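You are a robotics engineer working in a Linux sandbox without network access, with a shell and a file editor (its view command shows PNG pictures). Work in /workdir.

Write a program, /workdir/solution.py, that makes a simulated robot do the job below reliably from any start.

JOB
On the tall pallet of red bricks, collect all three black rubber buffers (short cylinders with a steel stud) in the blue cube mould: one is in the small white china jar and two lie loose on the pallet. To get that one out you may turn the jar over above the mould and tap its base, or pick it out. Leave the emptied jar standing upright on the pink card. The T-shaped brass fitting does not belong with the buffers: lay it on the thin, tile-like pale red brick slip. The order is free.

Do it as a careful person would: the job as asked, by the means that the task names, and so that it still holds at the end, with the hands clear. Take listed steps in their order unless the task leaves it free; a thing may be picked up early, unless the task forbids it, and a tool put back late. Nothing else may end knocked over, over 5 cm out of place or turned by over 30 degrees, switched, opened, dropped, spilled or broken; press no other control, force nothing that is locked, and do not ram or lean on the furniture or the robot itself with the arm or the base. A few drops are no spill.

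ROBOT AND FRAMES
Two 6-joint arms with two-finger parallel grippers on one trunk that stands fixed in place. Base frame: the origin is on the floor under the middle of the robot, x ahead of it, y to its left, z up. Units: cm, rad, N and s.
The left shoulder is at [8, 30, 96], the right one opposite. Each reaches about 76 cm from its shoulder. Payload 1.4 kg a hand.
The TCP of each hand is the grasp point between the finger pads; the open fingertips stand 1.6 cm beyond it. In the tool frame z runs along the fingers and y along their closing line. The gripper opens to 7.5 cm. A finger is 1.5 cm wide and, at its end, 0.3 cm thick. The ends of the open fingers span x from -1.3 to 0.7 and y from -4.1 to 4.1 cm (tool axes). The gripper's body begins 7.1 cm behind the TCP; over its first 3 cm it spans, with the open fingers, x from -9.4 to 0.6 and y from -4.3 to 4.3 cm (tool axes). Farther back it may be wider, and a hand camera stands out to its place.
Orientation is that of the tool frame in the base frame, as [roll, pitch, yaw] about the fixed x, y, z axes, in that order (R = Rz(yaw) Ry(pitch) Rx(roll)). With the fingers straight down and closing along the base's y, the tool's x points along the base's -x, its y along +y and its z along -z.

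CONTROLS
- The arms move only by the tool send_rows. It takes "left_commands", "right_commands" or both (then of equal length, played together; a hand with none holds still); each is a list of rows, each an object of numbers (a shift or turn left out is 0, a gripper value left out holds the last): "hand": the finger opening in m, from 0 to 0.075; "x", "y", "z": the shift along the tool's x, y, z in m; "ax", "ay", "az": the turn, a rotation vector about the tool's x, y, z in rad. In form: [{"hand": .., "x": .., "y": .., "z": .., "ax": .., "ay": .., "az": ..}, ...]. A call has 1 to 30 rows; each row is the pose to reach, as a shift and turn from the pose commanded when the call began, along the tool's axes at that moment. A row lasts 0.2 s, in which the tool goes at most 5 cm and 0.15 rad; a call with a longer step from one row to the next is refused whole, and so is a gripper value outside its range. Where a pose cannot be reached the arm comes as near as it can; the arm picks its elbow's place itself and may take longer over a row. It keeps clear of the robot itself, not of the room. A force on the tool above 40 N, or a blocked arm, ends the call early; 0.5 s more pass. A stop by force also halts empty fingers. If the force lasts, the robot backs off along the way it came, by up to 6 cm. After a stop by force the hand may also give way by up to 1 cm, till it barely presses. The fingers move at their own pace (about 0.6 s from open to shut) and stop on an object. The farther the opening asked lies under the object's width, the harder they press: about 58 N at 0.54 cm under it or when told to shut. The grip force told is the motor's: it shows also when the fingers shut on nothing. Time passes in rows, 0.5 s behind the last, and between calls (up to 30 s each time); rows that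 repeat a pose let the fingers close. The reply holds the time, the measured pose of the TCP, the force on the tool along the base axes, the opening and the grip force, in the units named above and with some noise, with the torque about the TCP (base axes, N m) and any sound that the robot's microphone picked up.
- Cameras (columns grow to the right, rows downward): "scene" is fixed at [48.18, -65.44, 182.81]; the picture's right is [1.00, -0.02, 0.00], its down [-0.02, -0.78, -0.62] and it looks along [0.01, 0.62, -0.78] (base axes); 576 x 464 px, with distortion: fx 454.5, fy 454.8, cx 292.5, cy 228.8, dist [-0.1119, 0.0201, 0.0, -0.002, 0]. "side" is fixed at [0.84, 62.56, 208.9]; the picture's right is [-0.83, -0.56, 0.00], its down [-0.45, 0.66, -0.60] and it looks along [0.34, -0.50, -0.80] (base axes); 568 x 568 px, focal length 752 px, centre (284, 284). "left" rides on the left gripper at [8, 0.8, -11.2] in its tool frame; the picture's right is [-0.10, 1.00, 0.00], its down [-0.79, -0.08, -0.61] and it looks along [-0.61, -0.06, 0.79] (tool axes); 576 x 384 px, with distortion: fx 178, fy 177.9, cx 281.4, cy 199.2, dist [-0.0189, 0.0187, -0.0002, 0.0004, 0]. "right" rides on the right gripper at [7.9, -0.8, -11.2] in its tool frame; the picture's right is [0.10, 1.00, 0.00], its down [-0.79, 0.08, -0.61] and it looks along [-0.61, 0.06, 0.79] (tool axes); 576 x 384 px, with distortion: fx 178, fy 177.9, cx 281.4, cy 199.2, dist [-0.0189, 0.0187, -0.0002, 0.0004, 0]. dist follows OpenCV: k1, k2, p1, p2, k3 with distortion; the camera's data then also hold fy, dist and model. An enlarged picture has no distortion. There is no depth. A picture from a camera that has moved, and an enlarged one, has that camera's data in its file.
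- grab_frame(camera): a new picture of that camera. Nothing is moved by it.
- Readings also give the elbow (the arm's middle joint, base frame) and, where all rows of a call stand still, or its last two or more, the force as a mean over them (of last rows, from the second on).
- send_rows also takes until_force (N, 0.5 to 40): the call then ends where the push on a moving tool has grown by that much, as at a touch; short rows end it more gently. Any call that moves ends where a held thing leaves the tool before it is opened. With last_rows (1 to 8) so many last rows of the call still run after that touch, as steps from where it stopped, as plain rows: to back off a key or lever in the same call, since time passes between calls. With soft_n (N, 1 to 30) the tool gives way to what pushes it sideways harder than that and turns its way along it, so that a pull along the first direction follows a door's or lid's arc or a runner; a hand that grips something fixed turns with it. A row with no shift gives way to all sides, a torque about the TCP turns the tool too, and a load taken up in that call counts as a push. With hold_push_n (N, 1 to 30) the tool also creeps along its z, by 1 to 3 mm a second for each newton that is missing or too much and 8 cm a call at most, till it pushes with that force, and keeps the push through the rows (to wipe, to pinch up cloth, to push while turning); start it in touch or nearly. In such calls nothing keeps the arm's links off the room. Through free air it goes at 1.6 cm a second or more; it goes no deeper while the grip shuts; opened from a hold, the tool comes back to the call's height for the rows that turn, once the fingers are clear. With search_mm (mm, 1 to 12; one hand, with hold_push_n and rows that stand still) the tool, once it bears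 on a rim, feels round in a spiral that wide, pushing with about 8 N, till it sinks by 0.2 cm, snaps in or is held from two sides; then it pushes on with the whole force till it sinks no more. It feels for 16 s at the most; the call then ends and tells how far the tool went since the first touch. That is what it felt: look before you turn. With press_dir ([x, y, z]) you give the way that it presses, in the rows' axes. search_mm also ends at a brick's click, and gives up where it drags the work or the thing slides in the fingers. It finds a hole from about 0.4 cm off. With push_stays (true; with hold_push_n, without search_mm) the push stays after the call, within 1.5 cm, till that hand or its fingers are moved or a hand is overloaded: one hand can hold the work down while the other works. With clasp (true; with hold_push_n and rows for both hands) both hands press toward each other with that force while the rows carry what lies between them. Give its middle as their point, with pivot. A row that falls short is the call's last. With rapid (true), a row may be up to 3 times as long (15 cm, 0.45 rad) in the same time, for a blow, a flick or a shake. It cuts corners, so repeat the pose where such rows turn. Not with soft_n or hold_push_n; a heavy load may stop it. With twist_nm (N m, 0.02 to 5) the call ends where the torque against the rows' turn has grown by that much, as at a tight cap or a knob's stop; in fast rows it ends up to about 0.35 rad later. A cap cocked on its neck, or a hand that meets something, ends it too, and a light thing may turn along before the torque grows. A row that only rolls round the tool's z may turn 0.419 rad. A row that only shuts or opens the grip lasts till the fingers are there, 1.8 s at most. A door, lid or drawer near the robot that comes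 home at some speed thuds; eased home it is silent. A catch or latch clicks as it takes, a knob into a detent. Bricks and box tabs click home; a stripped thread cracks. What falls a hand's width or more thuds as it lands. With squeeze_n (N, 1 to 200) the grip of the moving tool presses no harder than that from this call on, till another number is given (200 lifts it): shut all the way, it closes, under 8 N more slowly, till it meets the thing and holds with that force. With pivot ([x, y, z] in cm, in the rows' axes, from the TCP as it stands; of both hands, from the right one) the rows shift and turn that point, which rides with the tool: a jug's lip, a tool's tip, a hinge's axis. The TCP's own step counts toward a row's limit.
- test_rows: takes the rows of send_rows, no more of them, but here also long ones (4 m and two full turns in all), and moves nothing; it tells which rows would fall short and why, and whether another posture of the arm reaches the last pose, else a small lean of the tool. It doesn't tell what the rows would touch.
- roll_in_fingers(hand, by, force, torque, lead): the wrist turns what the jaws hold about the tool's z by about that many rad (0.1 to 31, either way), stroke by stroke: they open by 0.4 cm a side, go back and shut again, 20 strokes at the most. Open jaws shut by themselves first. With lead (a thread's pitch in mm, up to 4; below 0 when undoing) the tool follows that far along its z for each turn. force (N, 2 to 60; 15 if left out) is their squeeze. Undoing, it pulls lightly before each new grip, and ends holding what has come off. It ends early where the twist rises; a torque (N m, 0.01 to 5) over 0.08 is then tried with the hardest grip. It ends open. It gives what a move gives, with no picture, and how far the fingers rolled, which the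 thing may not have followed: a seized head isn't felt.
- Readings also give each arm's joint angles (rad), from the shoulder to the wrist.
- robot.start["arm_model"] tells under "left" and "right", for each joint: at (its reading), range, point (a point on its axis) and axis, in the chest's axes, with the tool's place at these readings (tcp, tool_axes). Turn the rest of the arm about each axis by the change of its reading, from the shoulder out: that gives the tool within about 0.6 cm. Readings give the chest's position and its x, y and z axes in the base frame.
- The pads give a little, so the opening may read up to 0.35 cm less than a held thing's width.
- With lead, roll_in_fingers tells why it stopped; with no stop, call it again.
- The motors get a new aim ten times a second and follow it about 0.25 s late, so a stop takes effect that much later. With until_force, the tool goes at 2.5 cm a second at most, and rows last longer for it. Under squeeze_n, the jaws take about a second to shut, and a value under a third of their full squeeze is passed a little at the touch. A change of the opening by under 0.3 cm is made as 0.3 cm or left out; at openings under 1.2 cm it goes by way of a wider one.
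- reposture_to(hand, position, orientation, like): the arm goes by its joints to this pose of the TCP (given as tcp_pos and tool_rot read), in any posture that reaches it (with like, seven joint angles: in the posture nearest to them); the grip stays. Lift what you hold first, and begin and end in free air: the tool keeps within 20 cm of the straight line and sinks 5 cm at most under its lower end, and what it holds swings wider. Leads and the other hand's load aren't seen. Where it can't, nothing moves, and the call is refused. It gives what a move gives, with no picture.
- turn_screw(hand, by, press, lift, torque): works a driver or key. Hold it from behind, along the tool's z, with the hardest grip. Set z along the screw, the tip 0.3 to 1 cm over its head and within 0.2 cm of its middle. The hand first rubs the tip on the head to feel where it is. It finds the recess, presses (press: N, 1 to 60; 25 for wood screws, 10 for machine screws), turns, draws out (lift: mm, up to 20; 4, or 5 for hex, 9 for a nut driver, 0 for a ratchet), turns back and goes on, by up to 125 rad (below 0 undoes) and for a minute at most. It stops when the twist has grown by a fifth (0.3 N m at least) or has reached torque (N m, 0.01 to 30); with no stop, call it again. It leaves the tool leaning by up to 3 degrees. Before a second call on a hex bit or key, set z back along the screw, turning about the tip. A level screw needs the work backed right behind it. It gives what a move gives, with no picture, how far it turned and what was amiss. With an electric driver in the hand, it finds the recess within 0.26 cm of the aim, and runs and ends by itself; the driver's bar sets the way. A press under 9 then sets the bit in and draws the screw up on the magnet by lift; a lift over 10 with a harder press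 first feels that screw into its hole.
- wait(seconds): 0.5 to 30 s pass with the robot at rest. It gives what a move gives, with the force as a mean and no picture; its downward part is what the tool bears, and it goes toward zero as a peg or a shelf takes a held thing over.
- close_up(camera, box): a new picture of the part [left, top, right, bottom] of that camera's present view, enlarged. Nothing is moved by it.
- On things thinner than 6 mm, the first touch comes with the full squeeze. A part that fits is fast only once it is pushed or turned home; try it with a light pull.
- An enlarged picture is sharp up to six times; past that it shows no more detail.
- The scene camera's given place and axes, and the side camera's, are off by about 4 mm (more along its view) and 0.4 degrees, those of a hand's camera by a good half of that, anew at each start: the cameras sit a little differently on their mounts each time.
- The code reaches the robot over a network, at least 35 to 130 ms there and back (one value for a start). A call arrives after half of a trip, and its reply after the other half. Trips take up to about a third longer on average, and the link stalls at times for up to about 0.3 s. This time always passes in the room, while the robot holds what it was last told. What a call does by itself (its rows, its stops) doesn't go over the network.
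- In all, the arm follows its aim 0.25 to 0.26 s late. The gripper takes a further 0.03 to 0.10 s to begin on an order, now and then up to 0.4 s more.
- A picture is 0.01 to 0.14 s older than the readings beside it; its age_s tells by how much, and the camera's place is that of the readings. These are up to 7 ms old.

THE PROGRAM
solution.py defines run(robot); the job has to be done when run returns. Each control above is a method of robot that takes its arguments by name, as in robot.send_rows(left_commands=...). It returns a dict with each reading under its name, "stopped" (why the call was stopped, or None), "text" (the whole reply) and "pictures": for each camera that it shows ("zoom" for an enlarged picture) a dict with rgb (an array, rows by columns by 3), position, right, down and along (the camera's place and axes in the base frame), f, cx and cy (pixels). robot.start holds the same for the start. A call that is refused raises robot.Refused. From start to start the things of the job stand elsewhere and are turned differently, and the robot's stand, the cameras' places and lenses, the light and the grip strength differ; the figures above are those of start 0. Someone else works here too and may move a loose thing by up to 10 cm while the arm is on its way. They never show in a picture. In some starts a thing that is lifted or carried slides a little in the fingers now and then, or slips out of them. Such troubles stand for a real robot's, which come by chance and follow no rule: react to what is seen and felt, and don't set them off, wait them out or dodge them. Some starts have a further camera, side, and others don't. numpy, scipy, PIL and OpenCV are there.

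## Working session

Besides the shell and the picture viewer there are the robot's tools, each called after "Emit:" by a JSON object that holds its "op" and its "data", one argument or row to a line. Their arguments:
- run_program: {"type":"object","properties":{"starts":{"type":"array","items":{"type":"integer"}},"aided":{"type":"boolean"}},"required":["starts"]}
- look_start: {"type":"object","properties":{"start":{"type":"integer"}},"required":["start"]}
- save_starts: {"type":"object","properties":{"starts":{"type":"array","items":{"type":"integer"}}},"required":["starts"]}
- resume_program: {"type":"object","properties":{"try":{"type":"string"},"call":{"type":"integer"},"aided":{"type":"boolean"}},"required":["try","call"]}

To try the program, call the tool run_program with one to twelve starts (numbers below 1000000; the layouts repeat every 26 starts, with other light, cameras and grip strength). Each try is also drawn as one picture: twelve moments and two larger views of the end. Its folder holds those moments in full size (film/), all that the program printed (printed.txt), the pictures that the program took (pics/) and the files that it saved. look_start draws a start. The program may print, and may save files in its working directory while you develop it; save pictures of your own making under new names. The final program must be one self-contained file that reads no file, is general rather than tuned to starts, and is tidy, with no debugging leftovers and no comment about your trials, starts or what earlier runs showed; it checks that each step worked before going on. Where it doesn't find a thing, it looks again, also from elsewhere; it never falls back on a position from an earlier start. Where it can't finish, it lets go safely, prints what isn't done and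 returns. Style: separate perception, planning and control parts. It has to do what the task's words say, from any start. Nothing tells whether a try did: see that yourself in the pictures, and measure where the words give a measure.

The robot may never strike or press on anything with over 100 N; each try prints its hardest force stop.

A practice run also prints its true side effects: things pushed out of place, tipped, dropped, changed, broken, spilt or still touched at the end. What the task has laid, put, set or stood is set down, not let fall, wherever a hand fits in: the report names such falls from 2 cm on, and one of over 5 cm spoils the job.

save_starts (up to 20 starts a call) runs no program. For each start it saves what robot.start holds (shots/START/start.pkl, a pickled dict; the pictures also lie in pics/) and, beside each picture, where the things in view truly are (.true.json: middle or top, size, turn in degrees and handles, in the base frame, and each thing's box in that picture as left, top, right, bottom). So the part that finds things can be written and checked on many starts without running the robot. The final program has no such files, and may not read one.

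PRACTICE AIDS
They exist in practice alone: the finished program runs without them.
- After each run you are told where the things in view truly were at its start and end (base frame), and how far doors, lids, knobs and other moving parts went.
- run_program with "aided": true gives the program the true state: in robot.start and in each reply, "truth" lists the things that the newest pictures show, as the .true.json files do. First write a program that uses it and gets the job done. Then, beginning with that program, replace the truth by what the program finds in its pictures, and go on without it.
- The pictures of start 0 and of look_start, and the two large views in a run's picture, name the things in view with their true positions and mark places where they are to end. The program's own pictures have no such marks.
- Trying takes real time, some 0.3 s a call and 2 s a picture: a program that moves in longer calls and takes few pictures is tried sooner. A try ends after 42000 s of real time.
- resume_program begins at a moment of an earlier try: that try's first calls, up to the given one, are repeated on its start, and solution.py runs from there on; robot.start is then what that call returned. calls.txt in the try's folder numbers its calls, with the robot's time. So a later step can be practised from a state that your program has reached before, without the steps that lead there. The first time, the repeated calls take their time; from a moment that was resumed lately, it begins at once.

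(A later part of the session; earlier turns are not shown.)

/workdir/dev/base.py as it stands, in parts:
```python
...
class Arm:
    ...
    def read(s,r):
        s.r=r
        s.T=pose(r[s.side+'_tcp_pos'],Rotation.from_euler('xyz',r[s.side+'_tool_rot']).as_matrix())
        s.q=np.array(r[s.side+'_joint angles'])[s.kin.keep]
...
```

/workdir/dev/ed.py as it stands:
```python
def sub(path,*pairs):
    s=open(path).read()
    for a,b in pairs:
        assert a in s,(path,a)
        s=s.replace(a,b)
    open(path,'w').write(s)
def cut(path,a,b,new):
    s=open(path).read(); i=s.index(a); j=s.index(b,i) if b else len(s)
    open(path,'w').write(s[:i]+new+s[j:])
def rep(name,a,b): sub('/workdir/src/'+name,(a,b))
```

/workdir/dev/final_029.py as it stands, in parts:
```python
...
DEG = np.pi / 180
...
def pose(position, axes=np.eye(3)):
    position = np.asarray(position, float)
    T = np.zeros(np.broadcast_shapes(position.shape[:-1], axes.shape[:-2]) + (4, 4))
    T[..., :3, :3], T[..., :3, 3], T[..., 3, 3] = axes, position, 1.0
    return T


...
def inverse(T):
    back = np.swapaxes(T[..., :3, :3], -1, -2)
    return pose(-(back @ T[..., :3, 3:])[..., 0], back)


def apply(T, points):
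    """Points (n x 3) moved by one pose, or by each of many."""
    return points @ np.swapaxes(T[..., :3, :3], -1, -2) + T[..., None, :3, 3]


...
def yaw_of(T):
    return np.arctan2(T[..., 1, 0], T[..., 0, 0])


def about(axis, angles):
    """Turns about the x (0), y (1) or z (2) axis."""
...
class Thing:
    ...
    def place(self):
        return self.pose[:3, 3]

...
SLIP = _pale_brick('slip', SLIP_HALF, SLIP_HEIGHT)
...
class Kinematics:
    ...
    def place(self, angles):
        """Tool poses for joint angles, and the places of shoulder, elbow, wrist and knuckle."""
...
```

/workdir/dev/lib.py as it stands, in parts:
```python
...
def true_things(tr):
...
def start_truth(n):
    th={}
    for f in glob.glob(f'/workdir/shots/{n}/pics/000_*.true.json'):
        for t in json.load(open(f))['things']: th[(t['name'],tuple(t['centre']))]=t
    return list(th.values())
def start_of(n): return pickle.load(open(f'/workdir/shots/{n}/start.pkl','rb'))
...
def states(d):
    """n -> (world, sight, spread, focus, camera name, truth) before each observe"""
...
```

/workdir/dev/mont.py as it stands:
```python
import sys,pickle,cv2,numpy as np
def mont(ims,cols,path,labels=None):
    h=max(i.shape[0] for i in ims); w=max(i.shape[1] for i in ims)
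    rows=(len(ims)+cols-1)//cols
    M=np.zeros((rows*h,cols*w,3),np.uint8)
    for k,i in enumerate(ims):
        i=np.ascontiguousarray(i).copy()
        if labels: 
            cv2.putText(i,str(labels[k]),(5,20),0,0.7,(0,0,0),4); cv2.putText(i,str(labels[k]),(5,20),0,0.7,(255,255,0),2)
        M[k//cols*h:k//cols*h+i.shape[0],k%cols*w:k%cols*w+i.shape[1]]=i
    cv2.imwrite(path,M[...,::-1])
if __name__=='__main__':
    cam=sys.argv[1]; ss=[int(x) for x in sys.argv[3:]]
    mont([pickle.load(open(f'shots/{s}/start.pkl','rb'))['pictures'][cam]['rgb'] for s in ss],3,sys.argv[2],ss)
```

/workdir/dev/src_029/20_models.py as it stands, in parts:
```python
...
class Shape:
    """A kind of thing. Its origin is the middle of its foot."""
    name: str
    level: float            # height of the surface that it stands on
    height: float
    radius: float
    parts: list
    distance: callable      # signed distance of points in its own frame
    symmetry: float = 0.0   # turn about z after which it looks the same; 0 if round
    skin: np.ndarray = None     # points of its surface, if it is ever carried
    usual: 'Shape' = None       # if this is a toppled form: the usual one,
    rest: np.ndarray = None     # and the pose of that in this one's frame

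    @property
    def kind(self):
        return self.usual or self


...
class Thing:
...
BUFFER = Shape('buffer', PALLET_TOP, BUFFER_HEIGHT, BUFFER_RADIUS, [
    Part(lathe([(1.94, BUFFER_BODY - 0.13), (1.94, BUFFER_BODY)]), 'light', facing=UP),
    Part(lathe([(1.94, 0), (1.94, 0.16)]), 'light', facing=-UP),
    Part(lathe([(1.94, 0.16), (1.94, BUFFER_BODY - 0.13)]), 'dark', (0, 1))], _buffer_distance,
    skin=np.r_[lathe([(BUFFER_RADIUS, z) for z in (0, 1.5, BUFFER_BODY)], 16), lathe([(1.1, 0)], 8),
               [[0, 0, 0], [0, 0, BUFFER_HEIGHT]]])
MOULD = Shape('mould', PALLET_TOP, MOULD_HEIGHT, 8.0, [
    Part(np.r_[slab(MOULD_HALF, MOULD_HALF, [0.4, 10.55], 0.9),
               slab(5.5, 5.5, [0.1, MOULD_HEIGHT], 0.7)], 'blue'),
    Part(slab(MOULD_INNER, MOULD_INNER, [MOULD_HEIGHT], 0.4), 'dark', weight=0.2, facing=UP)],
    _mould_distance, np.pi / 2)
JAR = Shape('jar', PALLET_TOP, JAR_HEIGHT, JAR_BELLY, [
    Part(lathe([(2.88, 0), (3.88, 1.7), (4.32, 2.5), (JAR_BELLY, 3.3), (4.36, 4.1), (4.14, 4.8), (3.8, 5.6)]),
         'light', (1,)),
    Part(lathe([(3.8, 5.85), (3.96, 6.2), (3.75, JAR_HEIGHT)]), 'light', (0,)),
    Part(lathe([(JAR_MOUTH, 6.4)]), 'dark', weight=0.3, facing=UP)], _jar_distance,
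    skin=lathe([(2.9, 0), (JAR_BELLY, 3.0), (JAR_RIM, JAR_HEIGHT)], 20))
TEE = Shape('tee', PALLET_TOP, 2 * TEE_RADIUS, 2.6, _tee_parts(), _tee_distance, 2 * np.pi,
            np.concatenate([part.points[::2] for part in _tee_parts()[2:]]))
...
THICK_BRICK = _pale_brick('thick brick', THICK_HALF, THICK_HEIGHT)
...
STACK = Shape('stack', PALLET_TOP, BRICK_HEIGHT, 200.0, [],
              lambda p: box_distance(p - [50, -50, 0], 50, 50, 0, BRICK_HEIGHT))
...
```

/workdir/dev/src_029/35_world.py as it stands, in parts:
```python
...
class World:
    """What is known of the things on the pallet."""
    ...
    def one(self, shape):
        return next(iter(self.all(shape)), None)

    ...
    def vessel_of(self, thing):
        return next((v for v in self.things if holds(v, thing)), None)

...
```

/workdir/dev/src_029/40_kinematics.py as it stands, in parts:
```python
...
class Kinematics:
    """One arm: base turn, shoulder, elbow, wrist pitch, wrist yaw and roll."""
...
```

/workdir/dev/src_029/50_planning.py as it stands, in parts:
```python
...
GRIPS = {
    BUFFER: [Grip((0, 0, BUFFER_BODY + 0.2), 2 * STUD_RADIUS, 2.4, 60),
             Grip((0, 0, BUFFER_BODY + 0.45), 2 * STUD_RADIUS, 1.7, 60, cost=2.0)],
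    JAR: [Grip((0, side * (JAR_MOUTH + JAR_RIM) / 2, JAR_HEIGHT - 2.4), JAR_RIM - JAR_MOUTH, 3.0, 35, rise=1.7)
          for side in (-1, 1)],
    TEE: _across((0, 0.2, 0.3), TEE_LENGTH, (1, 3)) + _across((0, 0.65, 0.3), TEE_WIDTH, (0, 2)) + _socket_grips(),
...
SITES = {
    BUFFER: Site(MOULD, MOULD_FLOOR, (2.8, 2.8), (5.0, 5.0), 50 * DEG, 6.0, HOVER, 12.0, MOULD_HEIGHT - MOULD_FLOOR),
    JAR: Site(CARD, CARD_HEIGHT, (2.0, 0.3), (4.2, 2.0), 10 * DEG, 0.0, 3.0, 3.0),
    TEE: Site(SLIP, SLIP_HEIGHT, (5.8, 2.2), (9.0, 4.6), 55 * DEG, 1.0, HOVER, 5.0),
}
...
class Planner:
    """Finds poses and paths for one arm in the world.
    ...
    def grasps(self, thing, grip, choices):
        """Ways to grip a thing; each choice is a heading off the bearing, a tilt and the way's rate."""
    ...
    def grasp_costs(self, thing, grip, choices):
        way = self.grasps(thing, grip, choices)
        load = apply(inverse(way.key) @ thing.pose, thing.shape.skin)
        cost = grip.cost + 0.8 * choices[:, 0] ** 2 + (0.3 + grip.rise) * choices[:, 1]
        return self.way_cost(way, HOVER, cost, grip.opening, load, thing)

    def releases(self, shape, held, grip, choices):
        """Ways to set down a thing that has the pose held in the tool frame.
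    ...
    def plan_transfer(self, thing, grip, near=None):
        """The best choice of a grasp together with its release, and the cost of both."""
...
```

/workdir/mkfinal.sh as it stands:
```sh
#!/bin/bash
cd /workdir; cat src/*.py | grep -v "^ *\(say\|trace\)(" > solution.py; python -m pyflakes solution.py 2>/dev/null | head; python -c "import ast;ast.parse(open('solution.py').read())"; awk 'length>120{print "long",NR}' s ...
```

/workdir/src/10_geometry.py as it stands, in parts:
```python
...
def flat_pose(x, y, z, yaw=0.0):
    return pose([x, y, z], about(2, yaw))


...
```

```bash
cd /workdir
cat dev/p2.py; python - <<'EOF'
exec(open('/workdir/dev/lib.py').read())
for n in range(26):
    th=true_things(start_truth(n)); s=[t for t in th if t.shape is SLIP]
    if not s: print(n,'no slip'); continue
    s=s[0]; P=pose(s.place*[1,1,0],about(2,yaw_of(s.pose)-151.6*DEG)); 
    print(n,'stand',s.place[:2],'%.0f'%((yaw_of(P))/DEG),' '.join('%s(%.0f,%.0f)'%(t.shape.name[:3],*apply(inverse(P),t.place[None])[0,:2]) for t in sorted(th,key=lambda t:t.shape.name) if t.shape not in(SLIP,)))
EOF
```

```text
exec(open('/workdir/dev/lib.py').read())
for n in map(int,sys.argv[1:]):
    st=start_of(n); W=World(); W.things=true_things(start_truth(n))
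    for cam in ('scene','side'):
        if cam in st['pictures']:
            pic=st['pictures'][cam]; v=View(pic,white_balance(pic['rgb'])); s=Sight([v],v.camera)
            if not W.one(THICK_BRICK) and W.one(SLIP): W.things+=[t for t in find(s,SLIP,W.one(SLIP).place,30,[]) if t.shape is THICK_BRICK][:1]
            W.map_stack(s)
    K={s:Kinematics(st['arm_model'][s],np.array(st['chest position'])) for s in ('left','right')}
    t=W.one(TEE)
    if not t or not W.one(SLIP): print(n,'no tee'); continue
    W.things=[x for x in W.things if x.shape is not BUFFER]
    m=W.one(MOULD)
    print('==',n,'tee',t.place,'yaw %.0f'%(yaw_of(t.pose)/DEG),'mould',m.place,'yaw %.0f'%(yaw_of(m.pose)/DEG),'gap %.1f'%m.distance(apply(t.pose,TEE.skin)).min())
    extra=_across((0,2.15,0.3),2.1,(3,))+_across((2.15,0,0.3),2.1,(2,))+_across((-2.15,0,0.3),2.1,(0,))
    res=[]
    for s in K:
        P=Planner(K[s],lambda T:T,W)
        for i,g in enumerate(GRIPS[TEE]+extra):
            c,tot=P.plan_transfer(t,g); res.append((tot,s,i,g,c,P))
    for tot,s,i,g,c,P in sorted(res,key=lambda r:r[0])[:4]:
        print('  ',s,i,'%.1f'%tot,'g %.1f'%P.grasp_costs(t,g,c[None,:3])[0],(c[:3]/DEG).round(1))
0 stand [72.1 -7. ] -2 buf(-20,-9) buf(-23,27) buf(-15,30) car(-20,-23) jar(-20,-9) mou(-22,4) tee(-23,20)
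1 stand [72.7 -9.7] -4 buf(-20,-8) buf(-16,31) buf(-2,29) car(-21,-24) jar(-20,-8) mou(-21,8) tee(-24,20)
2 stand [70.9 -5.2] 1 buf(-20,-8) buf(-21,29) buf(-13,26) car(-20,-21) jar(-20,-8) mou(-20,7) tee(-20,20)
3 stand [71.2 -7.8] -1 buf(-20,-8) buf(-21,29) buf(-13,26) car(-20,-21) jar(-20,-8) mou(-20,7) tee(-20,20) thi(-1,-17)
4 stand [72.8 -0.5] -6 buf(-20,-8) buf(-22,31) buf(-14,32) car(-21,-25) jar(-20,-8) mou(-22,4) tee(-23,17)
5 stand [70.9  4.4] 3 buf(-20,-9) buf(-25,23) buf(-16,23) car(-21,-26) jar(-20,-9) mou(-20,6) tee(-21,17)
6 stand [73.7  0.1] 3 buf(-20,-9) buf(-22,27) buf(-13,32) car(-21,-27) jar(-20,-9) mou(-21,6) tee(-18,20)
7 stand [72.8 -1.1] -1 buf(-20,-9) buf(-21,28) buf(-13,26) car(-20,-22) jar(-20,-9) mou(-20,6) tee(-20,19)
8 stand [68.6 -1.5] 4 buf(-20,-8) buf(-22,30) buf(-14,29) car(-22,-22) jar(-20,-8) mou(-21,9) tee(-21,21)
9 stand [71.7 -4.2] 3 buf(-20,-8) buf(-20,31) buf(-2,23) car(-23,-25) jar(-20,-8) mou(-20,7) tee(-18,19)
10 stand [71.1  1.3] -1 buf(-20,-8) buf(-20,28) buf(-14,29) car(-21,-28) jar(-20,-8) mou(-21,9) tee(-22,21)
11 stand [69.5 -2.6] 5 buf(-20,-8) buf(-21,30) buf(-13,29) car(-21,-24) jar(-20,-8) mou(-22,5) tee(-22,21)
12 stand [72.7 -3.5] -6 buf(-20,-8) buf(-21,29) buf(-13,26) car(-20,-21) jar(-20,-8) mou(-21,7) tee(-20,20)
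13 stand [72.6 -1.7] -1 buf(-20,-9) buf(-21,28) buf(-13,26) car(-20,-22) jar(-20,-9) mou(-21,6) tee(-20,19)
14 stand [67.1 -6.3] 5 buf(-20,-9) buf(-21,28) buf(-13,26) car(-20,-22) jar(-20,-9) mou(-20,6) tee(-20,19) thi(-0,-17)
15 stand [71.1 -6.6] -6 buf(-20,-8) buf(-21,28) buf(-13,26) car(-20,-22) jar(-20,-8) mou(-21,6) tee(-20,19) thi(-0,-17)
16 stand [ 66.6 -25.3] -7 buf(-20,-8) buf(-23,21) buf(-4,31) car(-20,-29) jar(-20,-8) mou(-21,10) tee(-15,23) thi(-1,-17)
17 stand [67.6 -9.3] 6 buf(-20,-8) buf(-23,27) buf(-4,29) car(-23,-28) jar(-20,-8) mou(-20,7) tee(-18,16) thi(-1,-17)
18 stand [65.8 -9. ] 6 buf(-20,-8) buf(-24,30) buf(-3,30) car(-18,-24) jar(-20,-8) mou(-20,11) tee(-23,21) thi(-1,-17)
19 stand [72.6 -1.8] 4 buf(-20,-8) buf(-21,28) buf(-13,26) car(-20,-21) jar(-20,-8) mou(-20,6) tee(-20,20)
20 stand [62.2 -1.2] 1 buf(-20,-8) buf(-23,27) buf(-15,24) car(-22,-25) jar(-20,-8) mou(-20,7) tee(-18,16)
21 stand [67.3  1.5] -1 buf(-20,-9) buf(-17,28) buf(-1,29) car(-21,-34) jar(-20,-9) mou(-21,11) tee(-24,23)
22 stand [72.   2.4] -4 buf(-20,-8) buf(-24,32) buf(-15,31) car(-22,-22) jar(-20,-8) mou(-20,7) tee(-16,19)
23 stand [72.3 -6.4] -1 buf(-20,-8) buf(-17,31) buf(-3,31) car(-21,-24) jar(-20,-8) mou(-20,7) tee(-24,23)
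24 stand [76.1  9.8] 40 buf(-20,-8) buf(-21,29) buf(-13,26) car(-20,-21) jar(-20,-8) mou(-21,7) tee(-20,20)
25 stand [71.6  5.8] -4 buf(-20,-8) buf(-20,31) buf(-4,30) car(-19,-31) jar(-20,-8) mou(-21,5) tee(-21,20)
```

```bash
cd /workdir && cat > dev/g1.py <<'EOF'
exec(open('/workdir/dev/lib.py').read())
def frame(s): return pose(s.place*[1,1,0],about(2,(yaw_of(s.pose)-151.6*DEG+np.pi/2)%np.pi-np.pi/2))
W0=states('028_start159')[8]()[0]; P0=inverse(frame(W0.one(SLIP)))
fixed=[(STACK,P0@W0.stack.pose),(THICK_BRICK,P0@W0.one(THICK_BRICK).pose)]
stands,arrs=[],[]
for n in range(26):
    th=[t for t in true_things(start_truth(n)) if t.shape is not THICK_BRICK]; P=frame([t for t in th if t.shape is SLIP][0])
    stands.append(P); arrs.append([(t.shape,inverse(P)@t.pose) for t in th])
st=start_of(0); K={s:Kinematics(st['arm_model'][s],np.array(st['chest position'])) for s in ('left','right')}
def make(seed):
    rng=np.random.default_rng(seed); i,j=rng.integers(26,size=2)
    if seed%5==0: i=rng.choice([16,24,20])
    P=stands[i]
    if seed%5==1:   # turned about the mould's usual place
        c=apply(P,np.array([[-20.,7,0]]))[0]; P=pose(c,about(2,rng.uniform(-40,35)*DEG))@pose(-c)@P
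    W=World(); W.things=[Thing(s,P@T) for s,T in arrs[j]+fixed[1:]]; W.stack=Thing(STACK,P@fixed[0][1])
    t=W.one(TEE); t.pose=t.pose@pose([0,.65,0],about(2,rng.uniform(0,6.28)))@pose([0,-.65,0])
    return W,i,j,P
def choose(W,thing):
    def plans(options): return sorted(((s,g,*Planner(K[s],lambda T:T,W).plan_transfer(thing,g,near)) for s,g,near,*_ in options),key=lambda p:p[3])
    return plans(plans(itertools.product(K,GRIPS[thing.shape],[None]))[:3])[0]
if __name__=='__main__':
  for seed in range(int(sys.argv[1]),int(sys.argv[2])):
    W,i,j,P=make(seed); out=[]
    order=sorted([t for t in W.things if t.kind in SITES],key=lambda t:(W.vessel_of(t) is None,t.kind is not JAR,t.kind is TEE,t.place[0]))
    for t in order:
        s,g,c,cost=choose(W,t); pl=Planner(K[s],lambda T:T,W)
        out.append('%s/%s %.0f%s'%(t.shape.name[:3],s[0],cost,'' if cost<12 else '!(g%.0f @%.0f,%.0f)'%(pl.grasp_costs(t,g,c[None,:3])[0],*t.place[:2])))
        held=inverse(pl.grasps(t,g,c[None,:3]).key)@t.pose; w=pl.releases(t.shape,held,g,c[None,3:]); site=SITES[t.kind]
        t.pose=flat_pose(*w.pivot[0,:2],W.one(site.shape).place[2]+site.floor)
    print(seed,'stand',i,'arr',j,'yaw %.0f'%(yaw_of(P)/DEG),'mould',W.one(MOULD).place[:2].round(),'slip',W.one(SLIP).place[:2].round(),' '.join(out),flush=True)
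EOF
export OMP_NUM_THREADS=1 OPENBLAS_NUM_THREADS=1; (timeout 560 python dev/g1.py 0 40 > /tmp/g_a.txt 2>&1 &) ; timeout 560 python dev/g1.py 40 80 > /tmp/g_b.txt 2>&1; sleep 3; cat /tmp/g_a.txt /tmp/g_b.txt
```

```text
0 stand 24 arr 16 yaw 40 mould [54.  4.] slip [76. 10.] buf/r 14!(g9 @66,-10) jar/r 8 buf/l 7 buf/l 6 tee/l 6
1 stand 12 arr 13 yaw 26 mould [53.  5.] slip [75.  8.] buf/r 12 jar/r 2 buf/l 7 buf/l 6 tee/l 3
2 stand 21 arr 6 yaw -1 mould [47.  8.] slip [67.  2.] buf/l 6 jar/r 1 buf/l 5 buf/l 5 tee/l 2
40 stand 16 arr 18 yaw -7 mould [ 48. -12.] slip [ 67. -25.] buf/r 4 jar/r 2 buf/l 5 buf/l 6 tee/r 33!(g32 @47,-2)
41 stand 17 arr 24 yaw 24 mould [47. -5.] slip [68. -3.] buf/r 4 jar/r 1 buf/r 6 buf/l 5 tee/r 2
42 stand 2 arr 20 yaw 1 mould [50.  1.] slip [71. -5.] buf/r 5 jar/r 1 buf/l 4 buf/l 5 tee/l 4
```

```bash
cd /workdir && ps aux --sort=-%cpu | head -5; uptime; cat > /tmp/t.py <<'EOF'
import time; t0=time.time()
__name__='x'
exec(open('/workdir/dev/g1.py').read())
print('load',time.time()-t0)
W,i,j,P=make(2)
for sh in (JAR,BUFFER,TEE):
    t0=time.time(); c0=time.process_time(); r=choose(W,W.one(sh)); print(sh.name,r[3],time.time()-t0,time.process_time()-c0)
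EOF
OMP_NUM_THREADS=1 python /tmp/t.py
```

```text
USER       PID %CPU %MEM    VSZ   RSS TTY      STAT START   TIME COMMAND
root      5302  0.5  0.0      0     0 ?        I    00:38   1:30 [kdamond.0]
root         1  0.3  0.3  66280 13660 ?        S<Ll Jan03   1:50 /process_api --firecracker-init --addr 0.0.0.0:2024 --max-ws-buffer-size 32768 --block-local-connections --log-vsock-port 5002 --control-vsock-port 5001 --listen-vsock-port 2024 --tcp-readiness-only --auth-required
root        43  0.0  0.0      0     0 ?        SN   Jan03   0:06 [khugepaged]
 05:25:31 up  8:28,  0 users,  load average: 1.69, 1.90, 2.85Traceback (most recent call last):
  File "/tmp/t.py", line 3, in <module>
    exec(open('/workdir/dev/g1.py').read())
    ~~~~^^^^^^^^^^^^^^^^^^^^^^^^^^^^^^^^^^^
  File "<string>", line 1, in <module>
  File "<string>", line 2, in <module>
  File "/workdir/src/20_models.py", line 32, in <module>
    @dataclass(eq=False)
     ~~~~~~~~~^^^^^^^^^^
    return _process_class(cls, init, repr, eq, order, unsafe_hash,
                          frozen, match_args, kw_only, slots,
                          weakref_slot)
    and _is_type(type, cls, dataclasses, dataclasses.KW_ONLY,
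        ~~~~~~~~^^^^^^^^^^^^^^^^^^^^^^^^^^^^^^^^^^^^^^^^^^^^^
                 _is_kw_only))):
                 ^^^^^^^^^^^^
    ns = sys.modules.get(cls.__module__).__dict__
         ^^^^^^^^^^^^^^^^^^^^^^^^^^^^^^^^^^^^^^^^
AttributeError: 'NoneType' object has no attribute '__dict__'. Did you mean: '__dir__'?
```

```bash
cd /workdir && python - <<'EOF'
exec(open('/workdir/dev/ed.py').read())
rep('20_models.py',"    usual: 'Shape' = None       # if this is a toppled form: the usual one,","    usual: object = None        # if this is a toppled form: the usual shape,")
EOF
OMP_NUM_THREADS=1 python /tmp/t.py; free -m
```

```text
load 0.4390449523925781
jar 1.544825861307686 28.320650339126587 28.296102872
buffer 6.196706238072807 29.20829963684082 29.179927042000003
tee 2.4802481351366623 42.75872874259949 42.746637788
               total        used        free      shared  buff/cache   available
Mem:            3984         351        3458          13         419        3632
Swap:              0           0           0
```

```bash
cd /workdir && export MALLOC_MMAP_THRESHOLD_=1000000000 MALLOC_TRIM_THRESHOLD_=1000000000 OMP_NUM_THREADS=1; time python /tmp/t.py; awk '{d=$2-p; p=$2; if(d>9) print $0, d}' runs/030_start221/calls.txt
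```

```text
load 0.4143235683441162
jar 1.544825861307686 25.505650281906128 25.500934073
buffer 6.196706238072807 27.493345022201538 27.475110392
tee 2.4802481351366623 43.26645803451538 43.160316428
14 45.2 s send_rows 30.6
37 112.5 s send_rows 29.6
62 174.5 s send_rows 30
85 237.7 s send_rows 24.7
107 304.5 s send_rows 32.5
real	1m36.756s
user	1m36.544s
sys	0m0.079s
```

```bash
cd /workdir && export OMP_NUM_THREADS=1 OPENBLAS_NUM_THREADS=1; python dev/g1.py 3 28 > /tmp/g_a2.txt 2>&1 & cd /workdir; OMP_NUM_THREADS=1 OPENBLAS_NUM_THREADS=1 python dev/g1.py 43 68 > /tmp/g_b2.txt 2>&1; wait; cat /tmp/g_a2.txt /tmp/g_b2.txt
```

```text
Still running in the background as job /tmp/bash_jobs.1000/a69d9dec2794 (pid 8551).
```

```bash
sleep 570; cat /tmp/g_a2.txt /tmp/g_b2.txt
```

```text
3 stand 21 arr 2 yaw -1 mould [47.  8.] slip [67.  2.] buf/l 6 jar/r 1 buf/l 7 buf/l 3 tee/l 2
4 stand 18 arr 24 yaw 6 mould [45. -5.] slip [66. -9.] buf/r 4 jar/r 1 buf/l 6 buf/r 4 tee/r 1
5 stand 16 arr 20 yaw -7 mould [ 47. -16.] slip [ 67. -25.] buf/r 5 jar/r 1 buf/r 6 buf/r 5 tee/l 27!(g7 @49,-6)
6 stand 11 arr 13 yaw -9 mould [48.  2.] slip [68. -8.] buf/r 5 jar/r 1 buf/l 4 buf/l 5 tee/l 3
7 stand 24 arr 16 yaw 40 mould [54.  4.] slip [76. 10.] buf/r 14!(g9 @66,-10) jar/r 8 buf/l 7 buf/l 6 tee/l 6
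8 stand 18 arr 8 yaw 6 mould [44. -3.] slip [66. -9.] buf/r 5 jar/r 1 buf/l 5 buf/l 5 tee/r 3
9 stand 10 arr 22 yaw -1 mould [51.  8.] slip [71.  1.] buf/l 8 jar/r 1 buf/l 7 buf/l 5 tee/l 2
10 stand 16 arr 24 yaw -7 mould [ 47. -16.] slip [ 67. -25.] buf/r 5 jar/r 1 buf/r 6 buf/r 3 tee/r 4
11 stand 3 arr 3 yaw -3 mould [51. -1.] slip [71. -9.] buf/r 5 jar/r 1 buf/l 4 buf/l 5 tee/l 3
12 stand 15 arr 6 yaw -6 mould [51.  2.] slip [71. -7.] buf/r 6 jar/r 1 buf/l 5 buf/l 5 tee/l 5
13 stand 23 arr 22 yaw -1 mould [52.  1.] slip [72. -6.] buf/r 6 jar/r 1 buf/l 4 buf/l 5 tee/l 6
43 stand 13 arr 16 yaw -1 mould [52.  8.] slip [73. -2.] buf/r 9 jar/r 1 buf/l 6 buf/l 5 tee/l 4
44 stand 17 arr 3 yaw 6 mould [47. -5.] slip [68. -9.] buf/r 4 jar/r 1 buf/l 7 buf/r 4 tee/r 1
45 stand 20 arr 14 yaw 1 mould [42.  5.] slip [62. -1.] buf/r 5 jar/r 1 buf/l 4 buf/l 2 tee/l 1
46 stand 13 arr 23 yaw -35 mould [52.  6.] slip [ 65. -12.] buf/l 5 jar/r 1 buf/l 7 buf/l 207!(g200 @80,16) tee/l 2
47 stand 2 arr 19 yaw 1 mould [50.  1.] slip [71. -5.] buf/r 5 jar/r 1 buf/l 5 buf/l 6 tee/l 3
48 stand 3 arr 10 yaw -1 mould [50.  1.] slip [71. -8.] buf/r 5 jar/r 1 buf/l 5 buf/l 5 tee/l 5
49 stand 1 arr 9 yaw -4 mould [53. -2.] slip [ 73. -10.] buf/r 6 jar/r 1 buf/l 6 buf/l 8 tee/l 6
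50 stand 20 arr 20 yaw 1 mould [42.  5.] slip [62. -1.] buf/r 4 jar/r 1 buf/l 6 buf/l 3 tee/l 11
51 stand 9 arr 24 yaw -14 mould [51.  1.] slip [ 69. -10.] buf/r 5 jar/r 1 buf/l 4 buf/l 5 tee/l 3
52 stand 25 arr 16 yaw -4 mould [51. 17.] slip [72.  6.] buf/l 6 jar/r 1 buf/l 7 buf/l 6 tee/l 3
53 stand 19 arr 0 yaw 4 mould [51.  1.] slip [73. -2.] buf/r 5 jar/r 1 buf/l 5 buf/l 6 tee/l 4
```

```bash
sleep 575
```

```text
(no output)
```

```bash
sleep 575
```

```text
(no output)
```

```bash
cat /tmp/g_a.txt /tmp/g_b.txt /tmp/g_a2.txt /tmp/g_b2.txt | wc -l; grep -h '!' /tmp/g_a.txt /tmp/g_b.txt /tmp/g_a2.txt /tmp/g_b2.txt
```

```text
56
0 stand 24 arr 16 yaw 40 mould [54.  4.] slip [76. 10.] buf/r 14!(g9 @66,-10) jar/r 8 buf/l 7 buf/l 6 tee/l 6
40 stand 16 arr 18 yaw -7 mould [ 48. -12.] slip [ 67. -25.] buf/r 4 jar/r 2 buf/l 5 buf/l 6 tee/r 33!(g32 @47,-2)
5 stand 16 arr 20 yaw -7 mould [ 47. -16.] slip [ 67. -25.] buf/r 5 jar/r 1 buf/r 6 buf/r 5 tee/l 27!(g7 @49,-6)
7 stand 24 arr 16 yaw 40 mould [54.  4.] slip [76. 10.] buf/r 14!(g9 @66,-10) jar/r 8 buf/l 7 buf/l 6 tee/l 6
46 stand 13 arr 23 yaw -35 mould [52.  6.] slip [ 65. -12.] buf/l 5 jar/r 1 buf/l 7 buf/l 207!(g200 @80,16) tee/l 2
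56 stand 9 arr 18 yaw -35 mould [54.  5.] slip [ 64. -16.] buf/l 7 jar/r 2 buf/l 7 buf/l 225!(g217 @79,10) tee/l 35!(g33 @57,15)
57 stand 1 arr 17 yaw -4 mould [53. -2.] slip [ 73. -10.] buf/r 6 jar/r 1 buf/l 5 buf/l 6 tee/l 20!(g16 @55,7)
60 stand 24 arr 8 yaw 40 mould [54.  3.] slip [76. 10.] buf/r 14!(g9 @66,-10) jar/r 2 buf/l 5 buf/l 5 tee/l 5
65 stand 24 arr 1 yaw 40 mould [55.  2.] slip [76. 10.] buf/r 14!(g9 @66,-10) jar/r 2 buf/l 6 buf/l 6 tee/l 5
66 stand 24 arr 24 yaw 52 mould [56.  1.] slip [74. 14.] buf/r 24!(g16 @69,-7) jar/r 9 buf/l 9 buf/l 5 tee/l 4
```

```bash
cd /workdir && ./mkfinal.sh && python dev/unused.py | grep -v __init__; diff solution.py dev/final_029.py; cp solution.py dev/final_031.py; grep -n "open(\|truth\|pickle\|imwrite" solution.py; python -c "
g={'__name__':'unregistered'}; exec(open('solution.py').read(),g); print('loads', g['run'])"
```

```text
1920 solution.py
undefined []
185c185
<     usual: object = None        # if this is a toppled form: the usual shape,
---
>     usual: 'Shape' = None       # if this is a toppled form: the usual one,
loads <function run at 0x7f3677399c60>
```

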